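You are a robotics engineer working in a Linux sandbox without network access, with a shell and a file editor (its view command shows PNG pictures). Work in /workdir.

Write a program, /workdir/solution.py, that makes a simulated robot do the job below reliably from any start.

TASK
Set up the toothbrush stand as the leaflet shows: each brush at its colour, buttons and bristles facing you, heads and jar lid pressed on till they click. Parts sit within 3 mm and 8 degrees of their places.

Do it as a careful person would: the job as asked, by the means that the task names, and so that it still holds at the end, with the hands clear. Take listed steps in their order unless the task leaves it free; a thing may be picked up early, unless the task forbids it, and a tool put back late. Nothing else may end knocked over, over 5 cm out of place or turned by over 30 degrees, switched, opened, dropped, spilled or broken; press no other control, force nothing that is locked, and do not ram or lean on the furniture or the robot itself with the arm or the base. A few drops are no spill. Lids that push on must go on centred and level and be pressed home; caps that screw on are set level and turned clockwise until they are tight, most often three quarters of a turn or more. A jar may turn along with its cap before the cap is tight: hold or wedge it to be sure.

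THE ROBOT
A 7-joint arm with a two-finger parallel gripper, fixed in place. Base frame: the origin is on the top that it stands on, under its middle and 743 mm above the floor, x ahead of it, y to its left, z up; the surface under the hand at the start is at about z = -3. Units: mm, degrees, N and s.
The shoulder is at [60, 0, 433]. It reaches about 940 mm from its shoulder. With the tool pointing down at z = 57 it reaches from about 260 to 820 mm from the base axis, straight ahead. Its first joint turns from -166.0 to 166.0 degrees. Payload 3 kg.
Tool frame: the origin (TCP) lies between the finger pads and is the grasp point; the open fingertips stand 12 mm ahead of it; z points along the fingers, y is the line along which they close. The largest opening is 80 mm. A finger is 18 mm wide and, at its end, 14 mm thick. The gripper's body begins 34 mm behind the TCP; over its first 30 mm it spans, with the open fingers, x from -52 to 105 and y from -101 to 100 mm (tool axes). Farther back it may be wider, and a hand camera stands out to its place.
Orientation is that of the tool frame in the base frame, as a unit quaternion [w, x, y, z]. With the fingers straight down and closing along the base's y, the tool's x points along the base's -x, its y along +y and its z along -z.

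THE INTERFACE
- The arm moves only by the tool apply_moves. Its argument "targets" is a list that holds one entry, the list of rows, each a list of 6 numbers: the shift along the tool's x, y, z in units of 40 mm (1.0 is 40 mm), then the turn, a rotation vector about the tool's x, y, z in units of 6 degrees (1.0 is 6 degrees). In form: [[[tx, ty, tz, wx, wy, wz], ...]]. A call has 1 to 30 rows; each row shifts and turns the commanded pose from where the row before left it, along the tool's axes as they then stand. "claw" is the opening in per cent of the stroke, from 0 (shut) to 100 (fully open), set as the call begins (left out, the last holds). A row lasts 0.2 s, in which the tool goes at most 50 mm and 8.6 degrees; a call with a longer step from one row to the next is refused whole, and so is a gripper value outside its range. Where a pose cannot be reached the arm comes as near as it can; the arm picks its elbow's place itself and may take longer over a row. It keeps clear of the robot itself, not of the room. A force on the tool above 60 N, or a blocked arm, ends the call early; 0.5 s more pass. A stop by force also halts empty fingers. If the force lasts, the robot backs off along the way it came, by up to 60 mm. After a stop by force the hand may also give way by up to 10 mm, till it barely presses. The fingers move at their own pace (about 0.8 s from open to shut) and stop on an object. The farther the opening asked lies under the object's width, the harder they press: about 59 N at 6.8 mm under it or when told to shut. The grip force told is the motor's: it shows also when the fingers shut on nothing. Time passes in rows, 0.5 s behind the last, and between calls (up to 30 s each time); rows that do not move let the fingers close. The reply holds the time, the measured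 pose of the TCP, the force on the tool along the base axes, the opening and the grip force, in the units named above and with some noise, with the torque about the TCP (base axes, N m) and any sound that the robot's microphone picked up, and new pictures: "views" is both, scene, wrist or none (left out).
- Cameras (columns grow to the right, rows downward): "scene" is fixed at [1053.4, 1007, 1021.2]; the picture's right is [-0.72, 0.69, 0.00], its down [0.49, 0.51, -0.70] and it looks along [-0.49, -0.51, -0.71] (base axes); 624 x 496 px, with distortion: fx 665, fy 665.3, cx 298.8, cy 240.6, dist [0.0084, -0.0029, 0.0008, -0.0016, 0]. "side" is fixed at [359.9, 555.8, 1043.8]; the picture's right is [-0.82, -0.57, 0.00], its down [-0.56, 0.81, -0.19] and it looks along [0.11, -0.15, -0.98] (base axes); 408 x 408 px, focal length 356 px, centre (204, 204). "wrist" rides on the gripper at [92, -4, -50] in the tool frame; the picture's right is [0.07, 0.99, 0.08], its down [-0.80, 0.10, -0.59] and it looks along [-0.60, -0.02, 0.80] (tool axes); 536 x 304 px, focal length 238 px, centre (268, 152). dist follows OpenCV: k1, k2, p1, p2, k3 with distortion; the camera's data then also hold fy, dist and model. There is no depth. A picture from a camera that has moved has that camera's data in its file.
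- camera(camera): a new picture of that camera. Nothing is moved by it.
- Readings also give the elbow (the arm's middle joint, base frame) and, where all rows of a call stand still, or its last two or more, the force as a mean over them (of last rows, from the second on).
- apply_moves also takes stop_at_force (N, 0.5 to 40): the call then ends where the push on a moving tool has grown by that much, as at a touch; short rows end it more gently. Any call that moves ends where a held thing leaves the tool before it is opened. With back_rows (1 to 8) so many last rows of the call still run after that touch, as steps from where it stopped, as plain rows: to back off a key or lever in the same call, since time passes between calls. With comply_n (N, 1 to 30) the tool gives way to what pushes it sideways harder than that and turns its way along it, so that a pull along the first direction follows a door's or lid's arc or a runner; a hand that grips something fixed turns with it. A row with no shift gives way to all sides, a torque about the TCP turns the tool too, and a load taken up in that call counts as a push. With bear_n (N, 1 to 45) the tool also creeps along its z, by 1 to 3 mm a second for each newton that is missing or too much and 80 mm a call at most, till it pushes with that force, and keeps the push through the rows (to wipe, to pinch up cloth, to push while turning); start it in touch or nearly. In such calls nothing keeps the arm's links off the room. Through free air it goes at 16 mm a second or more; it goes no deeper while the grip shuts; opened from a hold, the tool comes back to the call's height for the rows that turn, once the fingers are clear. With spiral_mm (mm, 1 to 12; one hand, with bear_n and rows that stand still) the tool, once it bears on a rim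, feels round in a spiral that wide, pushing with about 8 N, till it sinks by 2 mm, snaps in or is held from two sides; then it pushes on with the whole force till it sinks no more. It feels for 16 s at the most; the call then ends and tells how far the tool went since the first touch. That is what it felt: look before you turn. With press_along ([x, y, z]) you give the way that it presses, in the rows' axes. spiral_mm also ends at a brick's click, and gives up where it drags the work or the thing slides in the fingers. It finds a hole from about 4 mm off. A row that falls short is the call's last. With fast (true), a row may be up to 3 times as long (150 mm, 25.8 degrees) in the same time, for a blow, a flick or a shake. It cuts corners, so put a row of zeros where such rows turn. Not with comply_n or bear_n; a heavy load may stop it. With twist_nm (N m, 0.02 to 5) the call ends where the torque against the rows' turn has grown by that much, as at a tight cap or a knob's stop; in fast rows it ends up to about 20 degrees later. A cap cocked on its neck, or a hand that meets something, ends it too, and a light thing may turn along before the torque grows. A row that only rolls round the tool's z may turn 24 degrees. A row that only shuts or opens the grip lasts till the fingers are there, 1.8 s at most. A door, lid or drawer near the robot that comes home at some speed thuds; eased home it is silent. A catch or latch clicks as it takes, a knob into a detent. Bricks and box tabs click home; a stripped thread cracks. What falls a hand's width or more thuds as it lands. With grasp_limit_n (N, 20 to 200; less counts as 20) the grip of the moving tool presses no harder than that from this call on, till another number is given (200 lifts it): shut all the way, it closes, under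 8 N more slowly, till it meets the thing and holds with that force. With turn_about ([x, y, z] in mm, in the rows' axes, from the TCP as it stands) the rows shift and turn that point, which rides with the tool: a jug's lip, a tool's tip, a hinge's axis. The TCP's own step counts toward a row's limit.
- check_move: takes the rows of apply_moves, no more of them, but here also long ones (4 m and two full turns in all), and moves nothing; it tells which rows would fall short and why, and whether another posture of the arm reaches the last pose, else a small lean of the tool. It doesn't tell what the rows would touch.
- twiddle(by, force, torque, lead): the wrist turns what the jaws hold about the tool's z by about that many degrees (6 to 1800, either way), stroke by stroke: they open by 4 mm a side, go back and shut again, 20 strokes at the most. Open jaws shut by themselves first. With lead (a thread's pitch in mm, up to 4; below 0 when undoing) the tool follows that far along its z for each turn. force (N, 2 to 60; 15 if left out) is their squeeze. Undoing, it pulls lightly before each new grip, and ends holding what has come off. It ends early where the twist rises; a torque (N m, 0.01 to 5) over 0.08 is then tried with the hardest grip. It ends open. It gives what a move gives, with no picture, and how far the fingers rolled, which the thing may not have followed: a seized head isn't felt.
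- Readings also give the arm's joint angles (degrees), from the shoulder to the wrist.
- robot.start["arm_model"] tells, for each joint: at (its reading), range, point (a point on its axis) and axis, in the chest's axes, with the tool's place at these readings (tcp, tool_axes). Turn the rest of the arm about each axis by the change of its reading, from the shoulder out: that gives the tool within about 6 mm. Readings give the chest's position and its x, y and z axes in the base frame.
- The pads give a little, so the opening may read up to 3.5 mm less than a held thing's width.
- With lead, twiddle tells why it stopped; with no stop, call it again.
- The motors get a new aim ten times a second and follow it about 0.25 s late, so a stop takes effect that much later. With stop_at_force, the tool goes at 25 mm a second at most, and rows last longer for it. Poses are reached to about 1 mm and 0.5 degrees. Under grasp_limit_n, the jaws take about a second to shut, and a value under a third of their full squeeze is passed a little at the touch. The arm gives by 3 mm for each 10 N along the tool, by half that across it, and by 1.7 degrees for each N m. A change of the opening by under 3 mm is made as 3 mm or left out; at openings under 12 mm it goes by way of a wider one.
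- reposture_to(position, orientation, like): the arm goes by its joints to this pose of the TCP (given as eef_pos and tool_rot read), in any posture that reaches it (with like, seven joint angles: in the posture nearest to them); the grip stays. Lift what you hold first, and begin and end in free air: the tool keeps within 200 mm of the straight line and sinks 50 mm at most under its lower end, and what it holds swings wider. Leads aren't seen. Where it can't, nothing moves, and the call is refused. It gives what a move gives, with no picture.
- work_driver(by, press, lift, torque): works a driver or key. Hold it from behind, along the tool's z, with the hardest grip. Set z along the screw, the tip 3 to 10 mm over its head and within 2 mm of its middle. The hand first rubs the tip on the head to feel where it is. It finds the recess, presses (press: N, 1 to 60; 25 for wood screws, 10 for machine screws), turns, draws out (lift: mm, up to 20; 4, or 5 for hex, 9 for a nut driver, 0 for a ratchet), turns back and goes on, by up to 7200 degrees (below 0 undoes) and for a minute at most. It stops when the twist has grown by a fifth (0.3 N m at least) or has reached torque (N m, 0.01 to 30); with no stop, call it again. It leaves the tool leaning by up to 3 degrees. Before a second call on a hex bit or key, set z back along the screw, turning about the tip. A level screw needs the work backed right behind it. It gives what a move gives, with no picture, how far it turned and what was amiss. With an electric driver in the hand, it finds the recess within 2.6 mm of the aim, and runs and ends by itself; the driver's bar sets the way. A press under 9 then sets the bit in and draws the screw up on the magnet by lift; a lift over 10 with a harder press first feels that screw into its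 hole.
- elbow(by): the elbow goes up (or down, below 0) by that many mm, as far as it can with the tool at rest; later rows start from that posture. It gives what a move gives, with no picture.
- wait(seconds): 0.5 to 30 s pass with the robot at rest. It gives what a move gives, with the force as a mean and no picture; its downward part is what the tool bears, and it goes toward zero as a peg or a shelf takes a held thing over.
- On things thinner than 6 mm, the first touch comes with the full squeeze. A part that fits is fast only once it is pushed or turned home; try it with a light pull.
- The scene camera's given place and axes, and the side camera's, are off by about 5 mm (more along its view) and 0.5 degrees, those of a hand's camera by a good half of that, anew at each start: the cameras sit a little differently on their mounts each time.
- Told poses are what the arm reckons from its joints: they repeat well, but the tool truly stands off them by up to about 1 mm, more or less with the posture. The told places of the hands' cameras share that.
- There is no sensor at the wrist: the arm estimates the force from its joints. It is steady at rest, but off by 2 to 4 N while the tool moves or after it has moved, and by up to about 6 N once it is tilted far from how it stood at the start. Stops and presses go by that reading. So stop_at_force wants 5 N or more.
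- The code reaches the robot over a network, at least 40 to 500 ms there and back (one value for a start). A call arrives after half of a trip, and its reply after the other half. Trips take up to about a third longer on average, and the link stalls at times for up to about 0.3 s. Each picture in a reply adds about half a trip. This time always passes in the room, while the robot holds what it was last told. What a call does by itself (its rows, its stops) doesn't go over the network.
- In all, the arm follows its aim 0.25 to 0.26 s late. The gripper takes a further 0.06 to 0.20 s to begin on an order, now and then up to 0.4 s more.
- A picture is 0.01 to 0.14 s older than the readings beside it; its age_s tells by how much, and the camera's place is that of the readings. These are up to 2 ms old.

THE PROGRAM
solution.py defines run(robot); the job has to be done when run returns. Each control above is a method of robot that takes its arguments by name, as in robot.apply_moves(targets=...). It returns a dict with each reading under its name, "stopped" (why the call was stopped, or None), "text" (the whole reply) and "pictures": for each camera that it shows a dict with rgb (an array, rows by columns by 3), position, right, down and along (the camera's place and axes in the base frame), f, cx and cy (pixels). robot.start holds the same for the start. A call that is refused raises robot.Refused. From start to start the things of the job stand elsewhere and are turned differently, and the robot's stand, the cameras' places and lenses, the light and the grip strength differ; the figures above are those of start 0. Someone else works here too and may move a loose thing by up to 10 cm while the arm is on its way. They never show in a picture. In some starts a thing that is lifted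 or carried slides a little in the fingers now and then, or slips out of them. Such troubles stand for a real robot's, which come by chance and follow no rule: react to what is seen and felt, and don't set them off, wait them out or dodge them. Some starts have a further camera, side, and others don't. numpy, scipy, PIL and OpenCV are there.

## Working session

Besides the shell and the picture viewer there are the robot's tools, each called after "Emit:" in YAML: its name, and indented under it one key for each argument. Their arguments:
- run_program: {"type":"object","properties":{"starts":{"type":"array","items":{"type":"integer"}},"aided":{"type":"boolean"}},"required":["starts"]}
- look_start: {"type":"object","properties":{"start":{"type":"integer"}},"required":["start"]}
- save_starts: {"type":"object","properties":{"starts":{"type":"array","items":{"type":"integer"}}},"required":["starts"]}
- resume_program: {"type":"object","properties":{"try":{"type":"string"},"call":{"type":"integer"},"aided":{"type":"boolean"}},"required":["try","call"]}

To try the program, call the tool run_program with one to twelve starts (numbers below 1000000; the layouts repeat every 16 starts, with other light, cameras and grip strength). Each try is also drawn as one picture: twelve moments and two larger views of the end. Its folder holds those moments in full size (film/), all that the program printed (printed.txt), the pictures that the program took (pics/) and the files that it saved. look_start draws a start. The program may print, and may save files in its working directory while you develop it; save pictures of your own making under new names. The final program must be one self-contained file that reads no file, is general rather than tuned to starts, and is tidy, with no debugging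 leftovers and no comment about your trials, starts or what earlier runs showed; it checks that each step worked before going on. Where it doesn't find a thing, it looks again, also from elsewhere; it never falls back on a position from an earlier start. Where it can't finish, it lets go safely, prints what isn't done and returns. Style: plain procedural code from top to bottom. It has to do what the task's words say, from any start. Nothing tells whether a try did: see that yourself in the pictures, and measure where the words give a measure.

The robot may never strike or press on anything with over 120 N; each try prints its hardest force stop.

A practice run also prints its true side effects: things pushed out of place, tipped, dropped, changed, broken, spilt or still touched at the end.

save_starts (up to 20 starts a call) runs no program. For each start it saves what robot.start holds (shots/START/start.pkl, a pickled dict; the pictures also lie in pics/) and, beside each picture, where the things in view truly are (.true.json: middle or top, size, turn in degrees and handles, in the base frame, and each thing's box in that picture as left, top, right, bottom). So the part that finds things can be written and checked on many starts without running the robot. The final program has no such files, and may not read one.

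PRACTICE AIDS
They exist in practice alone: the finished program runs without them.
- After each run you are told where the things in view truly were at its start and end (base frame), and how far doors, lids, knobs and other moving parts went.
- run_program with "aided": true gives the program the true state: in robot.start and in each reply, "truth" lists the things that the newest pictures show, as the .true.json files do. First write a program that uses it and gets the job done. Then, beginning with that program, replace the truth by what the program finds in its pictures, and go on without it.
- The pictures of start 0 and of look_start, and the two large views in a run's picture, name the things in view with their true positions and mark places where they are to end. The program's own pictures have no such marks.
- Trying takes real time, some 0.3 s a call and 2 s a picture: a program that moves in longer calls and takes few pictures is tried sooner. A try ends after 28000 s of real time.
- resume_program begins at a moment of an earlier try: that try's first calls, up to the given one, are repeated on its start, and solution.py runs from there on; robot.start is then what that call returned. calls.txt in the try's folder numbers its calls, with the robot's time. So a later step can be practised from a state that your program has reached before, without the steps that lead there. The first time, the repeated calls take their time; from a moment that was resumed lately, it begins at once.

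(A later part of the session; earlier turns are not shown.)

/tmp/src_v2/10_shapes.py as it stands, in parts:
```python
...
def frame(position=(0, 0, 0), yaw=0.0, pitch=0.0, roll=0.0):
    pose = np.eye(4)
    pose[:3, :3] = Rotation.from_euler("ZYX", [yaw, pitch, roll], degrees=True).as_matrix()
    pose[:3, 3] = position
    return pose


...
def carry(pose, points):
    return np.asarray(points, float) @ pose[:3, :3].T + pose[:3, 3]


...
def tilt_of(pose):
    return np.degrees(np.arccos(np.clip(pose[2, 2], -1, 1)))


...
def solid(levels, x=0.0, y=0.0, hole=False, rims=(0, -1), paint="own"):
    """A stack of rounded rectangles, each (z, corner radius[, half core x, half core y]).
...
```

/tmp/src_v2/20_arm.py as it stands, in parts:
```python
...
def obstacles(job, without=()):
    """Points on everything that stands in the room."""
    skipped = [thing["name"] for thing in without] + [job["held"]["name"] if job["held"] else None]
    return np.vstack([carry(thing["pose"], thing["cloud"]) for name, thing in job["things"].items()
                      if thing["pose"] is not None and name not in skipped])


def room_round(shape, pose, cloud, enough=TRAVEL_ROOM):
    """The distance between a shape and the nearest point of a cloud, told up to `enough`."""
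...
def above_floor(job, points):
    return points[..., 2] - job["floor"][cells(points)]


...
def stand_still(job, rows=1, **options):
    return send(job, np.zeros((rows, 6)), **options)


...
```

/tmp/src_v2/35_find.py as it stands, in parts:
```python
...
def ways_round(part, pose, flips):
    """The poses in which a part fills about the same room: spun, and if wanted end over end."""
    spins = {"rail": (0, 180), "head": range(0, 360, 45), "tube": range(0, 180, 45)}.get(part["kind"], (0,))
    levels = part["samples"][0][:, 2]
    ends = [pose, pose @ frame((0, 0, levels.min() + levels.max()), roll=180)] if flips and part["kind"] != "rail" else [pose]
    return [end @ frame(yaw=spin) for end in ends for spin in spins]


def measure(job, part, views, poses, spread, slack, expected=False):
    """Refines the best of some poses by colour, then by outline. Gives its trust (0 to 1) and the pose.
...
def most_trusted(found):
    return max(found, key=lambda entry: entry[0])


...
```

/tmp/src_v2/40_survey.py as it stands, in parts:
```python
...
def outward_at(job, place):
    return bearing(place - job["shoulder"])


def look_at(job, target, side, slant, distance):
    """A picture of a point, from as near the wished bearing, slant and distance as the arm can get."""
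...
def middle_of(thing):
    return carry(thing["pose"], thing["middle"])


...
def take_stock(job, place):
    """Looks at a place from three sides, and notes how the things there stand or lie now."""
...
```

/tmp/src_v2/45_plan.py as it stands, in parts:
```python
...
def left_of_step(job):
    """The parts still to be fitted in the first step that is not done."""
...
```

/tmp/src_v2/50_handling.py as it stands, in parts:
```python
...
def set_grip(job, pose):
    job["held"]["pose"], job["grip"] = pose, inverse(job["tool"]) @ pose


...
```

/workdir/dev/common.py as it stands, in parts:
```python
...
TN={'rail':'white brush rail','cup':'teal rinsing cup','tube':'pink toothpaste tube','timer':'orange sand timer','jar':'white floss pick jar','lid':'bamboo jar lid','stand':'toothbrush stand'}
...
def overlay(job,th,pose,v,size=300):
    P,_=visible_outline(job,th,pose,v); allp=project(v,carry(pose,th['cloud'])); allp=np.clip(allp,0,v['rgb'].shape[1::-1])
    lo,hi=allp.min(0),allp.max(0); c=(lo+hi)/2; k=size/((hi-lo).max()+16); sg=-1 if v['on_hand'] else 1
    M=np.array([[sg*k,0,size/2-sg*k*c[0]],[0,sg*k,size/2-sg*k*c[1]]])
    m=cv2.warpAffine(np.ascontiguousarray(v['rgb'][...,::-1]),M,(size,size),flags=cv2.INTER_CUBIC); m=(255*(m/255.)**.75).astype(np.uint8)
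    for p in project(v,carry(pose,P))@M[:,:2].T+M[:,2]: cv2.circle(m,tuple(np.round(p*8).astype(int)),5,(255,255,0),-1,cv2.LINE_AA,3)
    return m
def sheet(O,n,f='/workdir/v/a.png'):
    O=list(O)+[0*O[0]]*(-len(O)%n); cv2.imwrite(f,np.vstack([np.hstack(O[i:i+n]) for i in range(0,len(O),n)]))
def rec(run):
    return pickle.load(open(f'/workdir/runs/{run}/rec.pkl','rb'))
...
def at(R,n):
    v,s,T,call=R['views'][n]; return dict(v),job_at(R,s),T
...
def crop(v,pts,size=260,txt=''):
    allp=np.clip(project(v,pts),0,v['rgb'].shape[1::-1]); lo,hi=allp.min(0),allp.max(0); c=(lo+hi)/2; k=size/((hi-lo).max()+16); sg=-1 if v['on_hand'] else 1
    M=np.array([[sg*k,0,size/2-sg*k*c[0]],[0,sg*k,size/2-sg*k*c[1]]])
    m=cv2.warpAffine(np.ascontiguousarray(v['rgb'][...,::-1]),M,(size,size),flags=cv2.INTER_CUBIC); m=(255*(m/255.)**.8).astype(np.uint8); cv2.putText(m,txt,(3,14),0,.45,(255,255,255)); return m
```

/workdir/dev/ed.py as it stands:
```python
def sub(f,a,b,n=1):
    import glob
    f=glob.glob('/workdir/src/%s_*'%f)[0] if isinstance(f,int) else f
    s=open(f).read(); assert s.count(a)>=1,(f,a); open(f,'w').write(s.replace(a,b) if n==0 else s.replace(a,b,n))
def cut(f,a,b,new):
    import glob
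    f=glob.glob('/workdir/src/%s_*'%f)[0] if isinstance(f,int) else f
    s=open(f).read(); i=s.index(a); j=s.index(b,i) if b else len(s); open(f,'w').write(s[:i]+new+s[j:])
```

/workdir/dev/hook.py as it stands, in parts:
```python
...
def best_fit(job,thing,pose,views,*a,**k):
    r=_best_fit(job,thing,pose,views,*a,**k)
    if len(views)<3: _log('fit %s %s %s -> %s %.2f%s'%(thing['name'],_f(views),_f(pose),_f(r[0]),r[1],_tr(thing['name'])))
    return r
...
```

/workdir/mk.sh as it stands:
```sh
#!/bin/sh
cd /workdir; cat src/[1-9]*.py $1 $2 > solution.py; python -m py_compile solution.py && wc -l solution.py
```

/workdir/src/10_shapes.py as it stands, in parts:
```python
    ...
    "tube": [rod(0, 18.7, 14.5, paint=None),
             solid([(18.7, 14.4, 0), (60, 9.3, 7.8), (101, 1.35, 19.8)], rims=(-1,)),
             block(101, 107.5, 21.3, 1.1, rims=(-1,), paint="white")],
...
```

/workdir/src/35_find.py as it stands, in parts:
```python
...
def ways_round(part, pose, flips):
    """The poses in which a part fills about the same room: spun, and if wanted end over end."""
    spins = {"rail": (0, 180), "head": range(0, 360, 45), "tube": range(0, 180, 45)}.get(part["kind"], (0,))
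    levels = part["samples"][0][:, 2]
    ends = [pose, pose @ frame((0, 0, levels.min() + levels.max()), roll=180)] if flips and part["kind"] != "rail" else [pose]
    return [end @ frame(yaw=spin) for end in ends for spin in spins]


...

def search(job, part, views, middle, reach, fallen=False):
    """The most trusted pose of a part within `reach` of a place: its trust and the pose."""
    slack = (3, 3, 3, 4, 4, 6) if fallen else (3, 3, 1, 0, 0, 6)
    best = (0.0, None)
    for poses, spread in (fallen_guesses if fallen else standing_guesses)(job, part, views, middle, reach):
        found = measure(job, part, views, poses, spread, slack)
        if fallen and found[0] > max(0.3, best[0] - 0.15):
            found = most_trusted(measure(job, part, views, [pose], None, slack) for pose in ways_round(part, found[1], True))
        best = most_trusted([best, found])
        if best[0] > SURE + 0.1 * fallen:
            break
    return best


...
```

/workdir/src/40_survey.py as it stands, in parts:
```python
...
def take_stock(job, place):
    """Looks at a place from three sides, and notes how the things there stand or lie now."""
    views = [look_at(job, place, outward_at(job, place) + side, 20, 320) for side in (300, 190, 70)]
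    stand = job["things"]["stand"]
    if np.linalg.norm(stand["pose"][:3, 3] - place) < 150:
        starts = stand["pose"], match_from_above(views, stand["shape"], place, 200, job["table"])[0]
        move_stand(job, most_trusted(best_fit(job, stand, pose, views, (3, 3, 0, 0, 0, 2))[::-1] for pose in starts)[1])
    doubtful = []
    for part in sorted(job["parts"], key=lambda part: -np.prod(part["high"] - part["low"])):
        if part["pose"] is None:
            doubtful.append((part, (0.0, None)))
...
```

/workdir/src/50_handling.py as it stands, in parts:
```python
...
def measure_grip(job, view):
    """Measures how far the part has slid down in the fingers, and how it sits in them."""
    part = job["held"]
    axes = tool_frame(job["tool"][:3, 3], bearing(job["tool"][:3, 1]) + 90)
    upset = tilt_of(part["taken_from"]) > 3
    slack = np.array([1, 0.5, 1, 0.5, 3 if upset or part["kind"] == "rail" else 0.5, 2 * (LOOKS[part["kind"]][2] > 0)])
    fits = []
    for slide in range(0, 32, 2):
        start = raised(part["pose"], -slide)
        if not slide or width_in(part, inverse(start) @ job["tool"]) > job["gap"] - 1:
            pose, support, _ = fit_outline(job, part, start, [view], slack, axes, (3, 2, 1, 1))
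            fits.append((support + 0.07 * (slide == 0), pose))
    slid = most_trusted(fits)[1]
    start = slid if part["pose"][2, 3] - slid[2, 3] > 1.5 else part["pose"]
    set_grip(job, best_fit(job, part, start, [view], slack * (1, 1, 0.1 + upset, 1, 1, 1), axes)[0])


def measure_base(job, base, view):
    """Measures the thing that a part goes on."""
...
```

View /workdir/v/a.png

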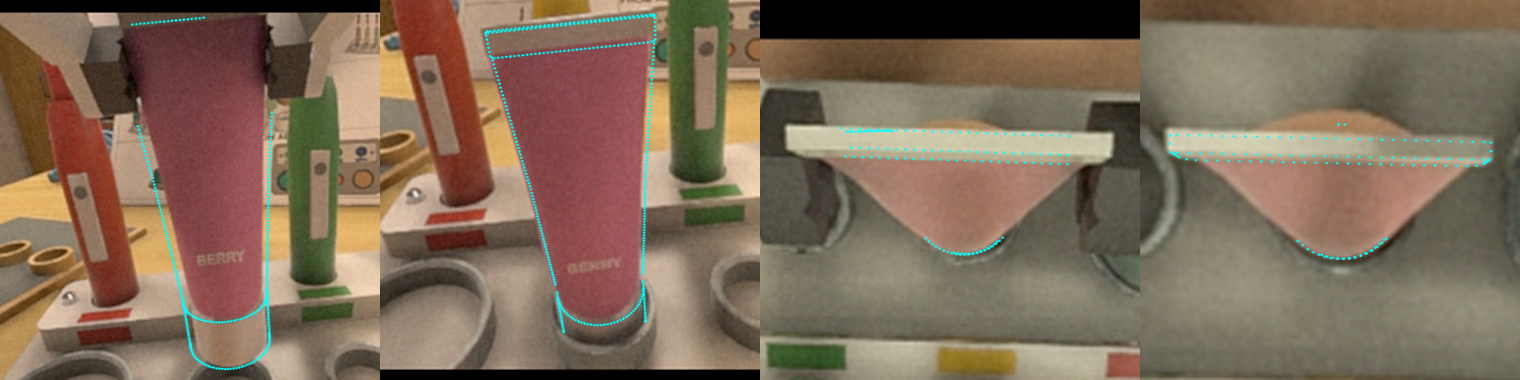

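```bash
cd /workdir && python - <<'E'
exec(open('dev/ed.py').read())
sub(10,"solid([(18.7, 14.4, 0), (60, 9.3, 7.8), (101, 1.35, 19.8)]","solid([(18.7, 13.6, 0), (60, 8.9, 7.4), (101, 1.35, 19.3)]")
sub(35,'''    ends = [pose, pose @ frame((0, 0, levels.min() + levels.max()), roll=180)] if flips and part["kind"] != "rail" else [pose]
    return [end @ frame(yaw=spin) for end in ends for spin in spins]''','''    ends = [pose, pose @ frame((0, 0, levels.min() + levels.max()), roll=180)]
    return [end @ frame(yaw=spin) for end in ends[:1 + (flips and part["kind"] not in ("rail", "lid"))] for spin in spins]''')
sub(35,'''def search(job, part''','''def resting(job, part, trust, pose):
    """Lowers the trust in a pose that hangs in the air."""
    gap = room_round(part["shape"], pose, obstacles(job, [part]), above_floor(job, carry(pose, part["cloud"])).min())
    return trust * np.interp(gap, (2.5, 6), (1, 0.75)), pose


def search(job, part''')
sub(35,'''            found = most_trusted(measure(job, part, views, [pose], None, slack) for pose in ways_round(part, found[1], True))
''','''            found = most_trusted(resting(job, part, *measure(job, part, views, [pose], None, slack))
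                                 for pose in ways_round(part, found[1], True))
''')
sub(40,"views = [look_at(job, place, outward_at(job, place) + side, 20, 320) for side in (300, 190, 70)]","views = [look_at(job, place, outward_at(job, place) + side, slant, 320) for side, slant in ((300, 32), (190, 15), (70, 32))]")
sub(50,'''    slid = most_trusted(fits)[1]
    start = slid if part["pose"][2, 3] - slid[2, 3] > 1.5 else part["pose"]
    set_grip(job, best_fit(job, part, start, [view], slack * (1, 1, 0.1 + upset, 1, 1, 1), axes)[0])
''','''    slid = most_trusted(fits)[1]
    start = slid if part["pose"][2, 3] - slid[2, 3] > 1.5 else part["pose"]
    pose, support = best_fit(job, part, start, [view], slack * (1, 1, 0.1 + upset, 1, 1, 1), axes)
    if support > 0.55:
        set_grip(job, pose)
''')
E
cat > dev/drops.py <<'E'


_follow=follow; _DR={}
def follow(job,path,**o):
    if not _DR:
        rng=np.random.default_rng(int(abs(np.sum(job['robot'].start['pictures']['scene']['position']))*10)+_SEED)
        _DR['rng']=rng
        for k in rng.choice(_KINDS,_COUNT,replace=False): _DR[k.rstrip('2')+('2' if k.rstrip('2') in _DR else '')]=rng.uniform(.15,.95)
    p=job['held']; k=p and next((k for k in (p['kind'],p['kind']+'2') if k in _DR),None)
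    if k and p['tries']==1 and np.linalg.norm(path[-1][:2,3]-job['tool'][:2,3])>90 and (len(left_of_step(job))==1 or p['kind'] not in('handle','head') or _DR['rng'].random()<.4):
        n=max(int(len(path)*_DR.pop(k))-1,1); _follow(job,path[:n],**o); print('DROP',p['name'],p['pose'][:3,3].round())
        _follow(job,path[n:n+2],claw=min(100,(job['gap']+14)/.8)); stand_still(job,3)
    return _follow(job,path,**o)
_SEED=0; _COUNT=3; _KINDS='rail handle handle2 head head2 cup tube timer jar lid'.split()
E
cat > dev/t_fallen.py <<'E'
exec(open('/workdir/dev/common.py').read())
_search=search
def search(job,part,*a):
    r=_search(job,part,*a); print('   search',part['name'],a[3:],'%.2f'%r[0],r[1] is not None and round(tilt_of(r[1]))); return r
def stock(run,ids,place=None):
    R=rec(run); V=[at(R,n)[0] for n in ids]; _,job,T=at(R,ids[0]); T=R['views'][ids[-1]][2]
    if 'spots' not in job: job['floor'][:]=job['table']+10
    it=iter(V); globals()['look_at']=lambda *a: next(it)
    lost=[p for p in job['parts'] if p['pose'] is None]
    place=place if place is not None else job['busy_at'] if 'busy_at' in job else lost[0]['last_place']
    before={p['name']:p['pose'] for p in job['parts']}
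    t=time.time(); take_stock(job,place); print(run,'lost',[p['name'] for p in lost],'%.0fs'%(time.time()-t))
    O=[]
    for p in job['parts']:
        t=T[TN[p['name']]]
        if p['pose'] is None: print(p['name'],'NONE',t['centre'],t.get('tilt')); O+=[crop(v,t['centre']+np.array(list(product((-40,40),repeat=3))),220) for v in V]; continue
        e=np.linalg.norm(middle_of(p)-t['centre'])
        if e>3.5 or tilt_of(p['pose'])>3 or t.get('tilt',0)>3 or before[p['name']] is None:
            print(p['name'],'err %.1f tilt %.0f true %s'%(e,tilt_of(p['pose']),t.get('tilt')),middle_of(p),t['centre'],p['placed'])
            O+=[overlay(job,p,p['pose'],v,220) for v in V]
    return O
O=[]
for a in sys.argv[1:]:
    run,n=a.split(':'); O+=stock(run,range(int(n),int(n)+3))
sheet(O,6)
E
python dev/t_fallen.py 012_start12:33 012_start8:134 014_start6:77; ./mk.sh dev/hook.py dev/drops.py
```

```text
   search blue handle () 0.16 0
   search blue handle (True,) 0.94 102
   search red head () 0.19 0
   search red head (True,) 0.86 95
   search green head () 0.22 0
   search green head (True,) 0.83 85
012_start12 lost ['blue handle'] 12s
blue handle err 0.9 tilt 102 true 103 [676.43 -92.68  28.65] [677.0, -93.0, 28.0] False
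red head err 1.6 tilt 95 true 94 [742.54 -39.34  14.33] [744.0, -39.0, 15.0] False
green head err 1.8 tilt 85 true 85 [761.34 -66.86  16.57] [761.0, -66.0, 15.0] False
   search jar () 0.71 0
   search jar (True,) 0.96 180
012_start8 lost ['jar'] 3s
jar err 1.8 tilt 180 true 180 [182.31 554.01  21.74] [181.0, 554.0, 23.0] False
   search lid () 0.76 0
   search lid (True,) 0.76 0
014_start6 lost ['lid'] 1s
lid err 1.4 tilt 0 true 0 [ 62.13 411.54  14.31] [62.0, 412.0, 13.0] False
1906 solution.py
```

Emit:
run_program:
  starts: [2,5,7,11,13,14]
  aided: true

```text
start 2: the program ran to its end; ended at 1131 s after 435 calls; force stops 0; side effects: none; picture: runs/015_start2/film.png
truly, at the start (base frame, mm): toothbrush stand middle [462.0, 244.0, 16.0], turned 123.0 degrees; white brush rail middle [323.0, 422.0, 14.0], turned 34.0 degrees; red toothbrush handle middle [573.0, -25.0, 76.0], turned -108.0 degrees; red toothbrush head middle [652.0, -47.0, 43.0], turned 106.0 degrees; yellow toothbrush handle middle [605.0, -72.0, 76.0], turned -41.0 degrees; yellow toothbrush head middle [646.0, 21.0, 43.0], turned 110.0 degrees; green toothbrush handle middle [541.0, 23.0, 76.0], turned 95.0 degrees; green toothbrush head middle [689.0, -102.0, 43.0], turned 142.0 degrees; blue toothbrush handle middle [637.0, -119.0, 76.0], turned -17.0 degrees; blue toothbrush head middle [613.0, 82.0, 43.0], turned 105.0 degrees; teal rinsing cup middle [181.0, 497.0, 43.0], turned -37.0 degrees; pink toothpaste tube middle [226.0, 437.0, 62.0], turned 74.0 degrees; orange sand timer middle [273.0, 558.0, 42.0], turned -83.0 degrees; white floss pick jar middle [315.0, 489.0, 27.0], turned 49.0 degrees; bamboo jar lid middle [328.0, 558.0, 14.0], turned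 89.0 degrees; brush stand leaflet middle [192.0, 142.0, 129.0], turned 122.0 degrees
truly, at the end (base frame, mm): toothbrush stand middle [462.0, 244.0, 16.0], turned 123.0 degrees; white brush rail middle [432.0, 224.0, 21.0], turned 123.0 degrees; red toothbrush handle middle [476.0, 147.0, 84.0], turned 123.0 degrees; red toothbrush head middle [479.0, 148.0, 174.0], turned 125.0 degrees; yellow toothbrush handle middle [445.0, 199.0, 84.0], turned 122.0 degrees; yellow toothbrush head middle [447.0, 200.0, 174.0], turned 122.0 degrees; green toothbrush handle middle [413.0, 247.0, 84.0], turned 126.0 degrees; green toothbrush head middle [415.0, 248.0, 174.0], turned 123.0 degrees; blue toothbrush handle middle [382.0, 298.0, 84.0], turned 124.0 degrees; blue toothbrush head middle [720.0, -24.0, 43.0], turned 152.0 degrees; teal rinsing cup middle [181.0, 497.0, 44.0], turned -37.0 degrees; pink toothpaste tube middle [226.0, 437.0, 62.0], turned 74.0 degrees; orange sand timer middle [273.0, 558.0, 42.0], turned -83.0 degrees; white floss pick jar middle [315.0, 489.0, 27.0], turned 49.0 degrees; bamboo jar lid middle [328.0, 558.0, 14.0], turned 89.0 degrees; toothbrush board middle [613.0, -32.0, 7.0], turned 124.0 degrees
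DROP red handle [526. -37.  53.]
Setback: the red handle slipped out of the fingers
DROP red head [633. -34.  44.]
Setback: the red head slipped out of the fingers
Setback: the blue head did not click
Setback: there is no room to grip the blue head
Setback: there is no room to grip the blue head
Setback: there is no room to grip the blue head
Setback: there is no room to grip the blue head
Setback: the blue head is not where it was
Not fitted: blue head, cup, tube, timer, jar, lid
WORST xy,z,yaw,tilt [477.  130.9  49.    1. ] blue head [466.3 130.9  29.    0. ] cup [477.    5.6   0.    0. ] tube [338.8   5.6  49.    0. ] timer [335.5   5.6   0.    0. ] jar [193.2   5.6   0.    0. ] lid [70.2 35.4  0.   0. ]
calls 435 pics 102 cpu 197

start 5: the program ran to its end; ended at 1208 s after 496 calls; force stops 0; side effects: none; picture: runs/015_start5/film.png
truly, at the start (base frame, mm): toothbrush stand middle [361.0, 321.0, 12.0], turned 152.0 degrees; white brush rail middle [153.0, 548.0, 11.0], turned 26.0 degrees; red toothbrush handle middle [645.0, 94.0, 72.0], turned -78.0 degrees; red toothbrush head middle [667.0, 161.0, 39.0], turned -179.0 degrees; yellow toothbrush handle middle [502.0, 182.0, 72.0], turned 177.0 degrees; yellow toothbrush head middle [618.0, 183.0, 39.0], turned 156.0 degrees; green toothbrush handle middle [597.0, 123.0, 72.0], turned -32.0 degrees; green toothbrush head middle [590.0, 230.0, 39.0], turned 149.0 degrees; blue toothbrush handle middle [550.0, 153.0, 72.0], turned -116.0 degrees; blue toothbrush head middle [529.0, 228.0, 39.0], turned 136.0 degrees; teal rinsing cup middle [60.0, 646.0, 39.0], turned -109.0 degrees; pink toothpaste tube middle [90.0, 579.0, 57.0], turned 154.0 degrees; orange sand timer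 middle [120.0, 696.0, 38.0], turned -168.0 degrees; white floss pick jar middle [139.0, 617.0, 23.0], turned 111.0 degrees; bamboo jar lid middle [158.0, 735.0, 11.0], turned -165.0 degrees; toothbrush board middle [589.0, 162.0, 4.0], turned 148.0 degrees
truly, at the end (base frame, mm): toothbrush stand middle [361.0, 322.0, 12.0], turned 153.0 degrees; white brush rail middle [345.0, 290.0, 18.0], turned 153.0 degrees; red toothbrush handle middle [422.0, 248.0, 79.0], turned 148.0 degrees; red toothbrush head middle [423.0, 250.0, 168.0], turned 153.0 degrees; yellow toothbrush handle middle [370.0, 274.0, 79.0], turned 153.0 degrees; yellow toothbrush head middle [371.0, 276.0, 168.0], turned 153.0 degrees; green toothbrush handle middle [318.0, 301.0, 79.0], turned 151.0 degrees; green toothbrush head middle [319.0, 302.0, 168.0], turned 153.0 degrees; blue toothbrush handle middle [266.0, 327.0, 79.0], turned 154.0 degrees; blue toothbrush head middle [267.0, 329.0, 168.0], turned 152.0 degrees; teal rinsing cup middle [458.0, 308.0, 47.0], turned 154.0 degrees; pink toothpaste tube middle [397.0, 339.0, 64.0], turned 152.0 degrees; orange sand timer middle [348.0, 365.0, 45.0], turned -119.0 degrees; white floss pick jar middle [294.0, 392.0, 31.0], turned 37.0 degrees; bamboo jar lid middle [294.0, 392.0, 53.0], turned -41.0 degrees; brush stand leaflet middle [135.0, 227.0, 126.0], turned 134.0 degrees
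DROP rail [294. 411.  48.]
Setback: the rail slipped out of the fingers
DROP yellow handle [452. 216.  56.]
Setback: the yellow handle slipped out of the fingers
DROP jar [273. 424.  46.]
Setback: the jar slipped out of the fingers
The stand is set up.
WORST xy,z,yaw,tilt [1.  0.7 5.  0. ]
calls 496 pics 108 cpu 100

start 7: the program ran to its end; ended at 1119 s after 445 calls; force stops 0; side effects: none; picture: runs/015_start7/film.png
truly, at the start (base frame, mm): toothbrush stand middle [466.0, 294.0, 17.0], turned 121.0 degrees; white brush rail middle [267.0, 476.0, 16.0], turned 35.0 degrees; red toothbrush handle middle [568.0, 117.0, 75.0], turned -47.0 degrees; red toothbrush head middle [648.0, 106.0, 43.0], turned 94.0 degrees; yellow toothbrush handle middle [601.0, 75.0, 75.0], turned -69.0 degrees; yellow toothbrush head middle [734.0, 40.0, 43.0], turned 120.0 degrees; green toothbrush handle middle [668.0, -10.0, 75.0], turned 116.0 degrees; green toothbrush head middle [610.0, 152.0, 43.0], turned 123.0 degrees; blue toothbrush handle middle [635.0, 32.0, 75.0], turned -101.0 degrees; blue toothbrush head middle [689.0, 105.0, 43.0], turned 124.0 degrees; teal rinsing cup middle [167.0, 587.0, 43.0], turned -117.0 degrees; pink toothpaste tube middle [201.0, 525.0, 61.0], turned -113.0 degrees; orange sand timer middle [242.0, 629.0, 42.0], turned -166.0 degrees; white floss pick jar middle [250.0, 560.0, 28.0], turned -74.0 degrees; bamboo jar lid middle [289.0, 653.0, 16.0], turned -175.0 degrees; brush stand leaflet middle [319.0, 66.0, 132.0], turned 127.0 degrees
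truly, at the end (base frame, mm): toothbrush stand middle [467.0, 295.0, 17.0], turned 120.0 degrees; white brush rail middle [438.0, 278.0, 23.0], turned 120.0 degrees; red toothbrush handle middle [478.0, 204.0, 82.0], turned 121.0 degrees; red toothbrush head middle [480.0, 205.0, 167.0], turned 120.0 degrees; yellow toothbrush handle middle [450.0, 252.0, 82.0], turned 120.0 degrees; yellow toothbrush head middle [452.0, 253.0, 167.0], turned 120.0 degrees; green toothbrush handle middle [421.0, 301.0, 82.0], turned 119.0 degrees; green toothbrush head middle [423.0, 302.0, 167.0], turned 120.0 degrees; blue toothbrush handle middle [393.0, 349.0, 82.0], turned 121.0 degrees; blue toothbrush head middle [395.0, 350.0, 167.0], turned 121.0 degrees; teal rinsing cup middle [537.0, 235.0, 50.0], turned 64.0 degrees; pink toothpaste tube middle [505.0, 291.0, 68.0], turned -60.0 degrees; orange sand timer middle [479.0, 336.0, 49.0], turned -133.0 degrees; white floss pick jar middle [448.0, 387.0, 35.0], turned -20.0 degrees; bamboo jar lid middle [448.0, 387.0, 57.0], turned -165.0 degrees; brush stand leaflet middle [319.0, 66.0, 132.0], turned 127.0 degrees
DROP yellow handle [558.  92.  43.]
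Setback: the yellow handle slipped out of the fingers
DROP cup [343. 553.  64.]
Setback: the cup slipped out of the fingers
DROP jar [364. 460.  44.]
Setback: the jar slipped out of the fingers
Setback: the jar is not where it was
The stand is set up.
WORST xy,z,yaw,tilt [1.4 1.4 1.  0. ]
calls 445 pics 98 cpu 150

start 11: the program ran to its end; ended at 786 s after 294 calls; force stops 0; side effects: brushes head blue was dropped, not set down; picture: runs/015_start11/film.png
truly, at the start (base frame, mm): toothbrush stand middle [483.0, 176.0, 15.0], turned 146.0 degrees; white brush rail middle [371.0, 399.0, 14.0], turned 61.0 degrees; red toothbrush handle middle [805.0, 1.0, 73.0], turned 46.0 degrees; red toothbrush head middle [776.0, 108.0, 41.0], turned 134.0 degrees; yellow toothbrush handle middle [759.0, 31.0, 73.0], turned -57.0 degrees; yellow toothbrush head middle [729.0, 120.0, 41.0], turned 158.0 degrees; green toothbrush handle middle [714.0, 61.0, 73.0], turned 135.0 degrees; green toothbrush head middle [827.0, 49.0, 41.0], turned 133.0 degrees; blue toothbrush handle middle [669.0, 90.0, 73.0], turned 61.0 degrees; blue toothbrush head middle [701.0, 133.0, 41.0], turned 123.0 degrees; teal rinsing cup middle [206.0, 408.0, 41.0], turned -158.0 degrees; pink toothpaste tube middle [277.0, 376.0, 59.0], turned 169.0 degrees; orange sand timer middle [253.0, 504.0, 40.0], turned 138.0 degrees; white floss pick jar middle [289.0, 437.0, 26.0], turned 48.0 degrees; bamboo jar lid middle [316.0, 534.0, 14.0], turned -68.0 degrees; rinsing things board middle [299.0, 427.0, 1.0], turned 148.0 degrees
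truly, at the end (base frame, mm): toothbrush stand middle [484.0, 176.0, 15.0], turned 146.0 degrees; white brush rail middle [465.0, 147.0, 21.0], turned 146.0 degrees; red toothbrush handle middle [533.0, 97.0, 80.0], turned 145.0 degrees; red toothbrush head middle [534.0, 99.0, 166.0], turned 147.0 degrees; yellow toothbrush handle middle [487.0, 129.0, 80.0], turned 145.0 degrees; yellow toothbrush head middle [488.0, 130.0, 166.0], turned 146.0 degrees; green toothbrush handle middle [440.0, 161.0, 80.0], turned 146.0 degrees; green toothbrush head middle [441.0, 163.0, 166.0], turned 146.0 degrees; blue toothbrush handle middle [394.0, 191.0, 80.0], turned 146.0 degrees; blue toothbrush head middle [422.0, 187.0, 64.0], turned 144.0 degrees; teal rinsing cup middle [206.0, 408.0, 41.0], turned -158.0 degrees; pink toothpaste tube middle [277.0, 376.0, 59.0], turned 169.0 degrees; orange sand timer middle [253.0, 504.0, 40.0], turned 138.0 degrees; white floss pick jar middle [289.0, 437.0, 26.0], turned 48.0 degrees; bamboo jar lid middle [316.0, 534.0, 14.0], turned -68.0 degrees; brush stand leaflet middle [366.0, 1.0, 129.0], turned 149.0 degrees
DROP blue head [421. 185. 163.]
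Setback: the blue head slipped out of the fingers
Setback: there is no room to grip the blue head
Setback: there is no room to grip the blue head
Setback: there is no room to grip the blue head
Setback: there is no room to grip the blue head
Setback: there is no room to grip the blue head
Setback: there is no room to grip the blue head
Setback: there is no room to grip the blue head
Setback: there is no room to grip the blue head
Not fitted: blue head, cup, tube, timer, jar, lid
WORST xy,z,yaw,tilt [449.  101.5  23.    0. ] blue head [ 27.4 101.5   2.    0. ] cup [449.    6.7   0.    0. ] tube [307.2   6.7  23.    0. ] timer [362.9   6.7   0.    0. ] jar [232.    6.7   0.    0. ] lid [100.7  33.5   0.    0. ]
calls 294 pics 80 cpu 164

start 13: the program ran to its end; ended at 937 s after 390 calls; force stops 0; side effects: none; picture: runs/015_start13/film.png
truly, at the start (base frame, mm): toothbrush stand middle [491.0, 290.0, 13.0], turned 103.0 degrees; white brush rail middle [302.0, 506.0, 10.0], turned -83.0 degrees; red toothbrush handle middle [837.0, 132.0, 72.0], turned -98.0 degrees; red toothbrush head middle [724.0, 274.0, 40.0], turned 174.0 degrees; yellow toothbrush handle middle [744.0, 193.0, 72.0], turned 35.0 degrees; yellow toothbrush head middle [766.0, 235.0, 40.0], turned 140.0 degrees; green toothbrush handle middle [790.0, 163.0, 72.0], turned -20.0 degrees; green toothbrush head middle [810.0, 222.0, 40.0], turned 159.0 degrees; blue toothbrush handle middle [697.0, 224.0, 72.0], turned -22.0 degrees; blue toothbrush head middle [882.0, 204.0, 40.0], turned 168.0 degrees; teal rinsing cup middle [182.0, 446.0, 39.0], turned -125.0 degrees; pink toothpaste tube middle [250.0, 457.0, 57.0], turned -12.0 degrees; orange sand timer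 middle [144.0, 485.0, 37.0], turned -50.0 degrees; white floss pick jar middle [209.0, 524.0, 23.0], turned -65.0 degrees; bamboo jar lid middle [166.0, 590.0, 10.0], turned -169.0 degrees; brush stand leaflet middle [366.0, 74.0, 126.0], turned 144.0 degrees
truly, at the end (base frame, mm): toothbrush stand middle [489.0, 290.0, 13.0], turned 104.0 degrees; white brush rail middle [454.0, 282.0, 18.0], turned 104.0 degrees; red toothbrush handle middle [471.0, 198.0, 79.0], turned 104.0 degrees; red toothbrush head middle [473.0, 198.0, 168.0], turned 104.0 degrees; yellow toothbrush handle middle [458.0, 253.0, 79.0], turned 104.0 degrees; yellow toothbrush head middle [460.0, 253.0, 168.0], turned 104.0 degrees; green toothbrush handle middle [444.0, 310.0, 79.0], turned 104.0 degrees; green toothbrush head middle [446.0, 311.0, 168.0], turned 102.0 degrees; blue toothbrush handle middle [431.0, 365.0, 79.0], turned 105.0 degrees; blue toothbrush head middle [549.0, 365.0, 0.0], turned -165.0 degrees; teal rinsing cup middle [182.0, 446.0, 39.0], turned -125.0 degrees; pink toothpaste tube middle [250.0, 457.0, 57.0], turned -12.0 degrees; orange sand timer middle [144.0, 485.0, 37.0], turned -50.0 degrees; white floss pick jar middle [209.0, 524.0, 23.0], turned -65.0 degrees; bamboo jar lid middle [166.0, 590.0, 10.0], turned -169.0 degrees; toothbrush board middle [783.0, 202.0, 4.0], turned 147.0 degrees
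Setback: the yellow handle is turned by 4 degrees
Setback: the green handle is turned by 7 degrees
DROP blue head [674. 279.  97.]
Setback: the blue head slipped out of the fingers
Setback: the fingers missed the blue head
Setback: the fingers missed the blue head
Setback: the fingers missed the blue head
Setback: the fingers missed the blue head
Setback: there is no room to grip the blue head
Setback: the fingers missed the blue head
Setback: there is no room to grip the blue head
Setback: there is no room to grip the blue head
Not fitted: blue head, cup, tube, timer, jar, lid
WORST xy,z,yaw,tilt [430.9 142.1  91.   85. ] rail [0.8 1.8 0.  0. ] blue head [115.9 142.1  91.   85. ] cup [430.9   6.2   0.    0. ] tube [330.4   6.2  64.    0. ] timer [400.5   6.2   0.    0. ] jar [319.7   6.2   0.    0. ] lid [78.8 34.5  0.   0. ]
calls 390 pics 100 cpu 110

start 14: the program ran to its end; ended at 1219 s after 536 calls; force stops 0; side effects: none; picture: runs/015_start14/film.png
truly, at the start (base frame, mm): toothbrush stand middle [472.0, 322.0, 13.0], turned 168.0 degrees; white brush rail middle [268.0, 405.0, 12.0], turned 69.0 degrees; red toothbrush handle middle [731.0, 256.0, 71.0], turned -29.0 degrees; red toothbrush head middle [776.0, 310.0, 39.0], turned 162.0 degrees; yellow toothbrush handle middle [839.0, 238.0, 71.0], turned 115.0 degrees; yellow toothbrush head middle [714.0, 330.0, 39.0], turned 152.0 degrees; green toothbrush handle middle [678.0, 265.0, 71.0], turned 122.0 degrees; green toothbrush head middle [752.0, 332.0, 39.0], turned 176.0 degrees; blue toothbrush handle middle [785.0, 247.0, 71.0], turned 166.0 degrees; blue toothbrush head middle [851.0, 319.0, 39.0], turned 177.0 degrees; teal rinsing cup middle [113.0,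 420.0, 40.0], turned -2.0 degrees; pink toothpaste tube middle [200.0, 412.0, 57.0], turned 167.0 degrees; orange sand timer middle [153.0, 502.0, 38.0], turned 73.0 degrees; white floss pick jar middle [216.0, 467.0, 24.0], turned 164.0 degrees; bamboo jar lid middle [194.0, 524.0, 12.0], turned 38.0 degrees; brush stand leaflet middle [402.0, 73.0, 127.0], turned 162.0 degrees
truly, at the end (base frame, mm): toothbrush stand middle [471.0, 323.0, 13.0], turned 168.0 degrees; white brush rail middle [464.0, 289.0, 19.0], turned 169.0 degrees; red toothbrush handle middle [547.0, 269.0, 78.0], turned 170.0 degrees; red toothbrush head middle [547.0, 271.0, 164.0], turned 168.0 degrees; yellow toothbrush handle middle [491.0, 281.0, 78.0], turned 167.0 degrees; yellow toothbrush head middle [491.0, 283.0, 164.0], turned 169.0 degrees; green toothbrush handle middle [435.0, 292.0, 78.0], turned 169.0 degrees; green toothbrush head middle [436.0, 294.0, 164.0], turned 168.0 degrees; blue toothbrush handle middle [382.0, 303.0, 78.0], turned 169.0 degrees; blue toothbrush head middle [382.0, 305.0, 164.0], turned 169.0 degrees; teal rinsing cup middle [564.0, 336.0, 46.0], turned 161.0 degrees; pink toothpaste tube middle [500.0, 349.0, 64.0], turned 167.0 degrees; orange sand timer middle [448.0, 358.0, 45.0], turned 50.0 degrees; white floss pick jar middle [390.0, 370.0, 31.0], turned -107.0 degrees; bamboo jar lid middle [390.0, 370.0, 53.0], turned 81.0 degrees; rinsing things board middle [199.0, 439.0, 0.0], turned 162.0 degrees
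DROP rail [372. 354.  58.]
Setback: row 1 steps farther than a row can; nothing moved
DROP yellow head [538. 292. 156.]
Setback: the yellow head slipped out of the fingers
Setback: the yellow head is not where it was
DROP cup [286. 435.  86.]
Setback: the cup slipped out of the fingers
Setback: the tube slipped out of the fingers
The stand is set up.
WORST xy,z,yaw,tilt [1.6 1.2 2.  0. ]
calls 535 pics 114 cpu 136
```

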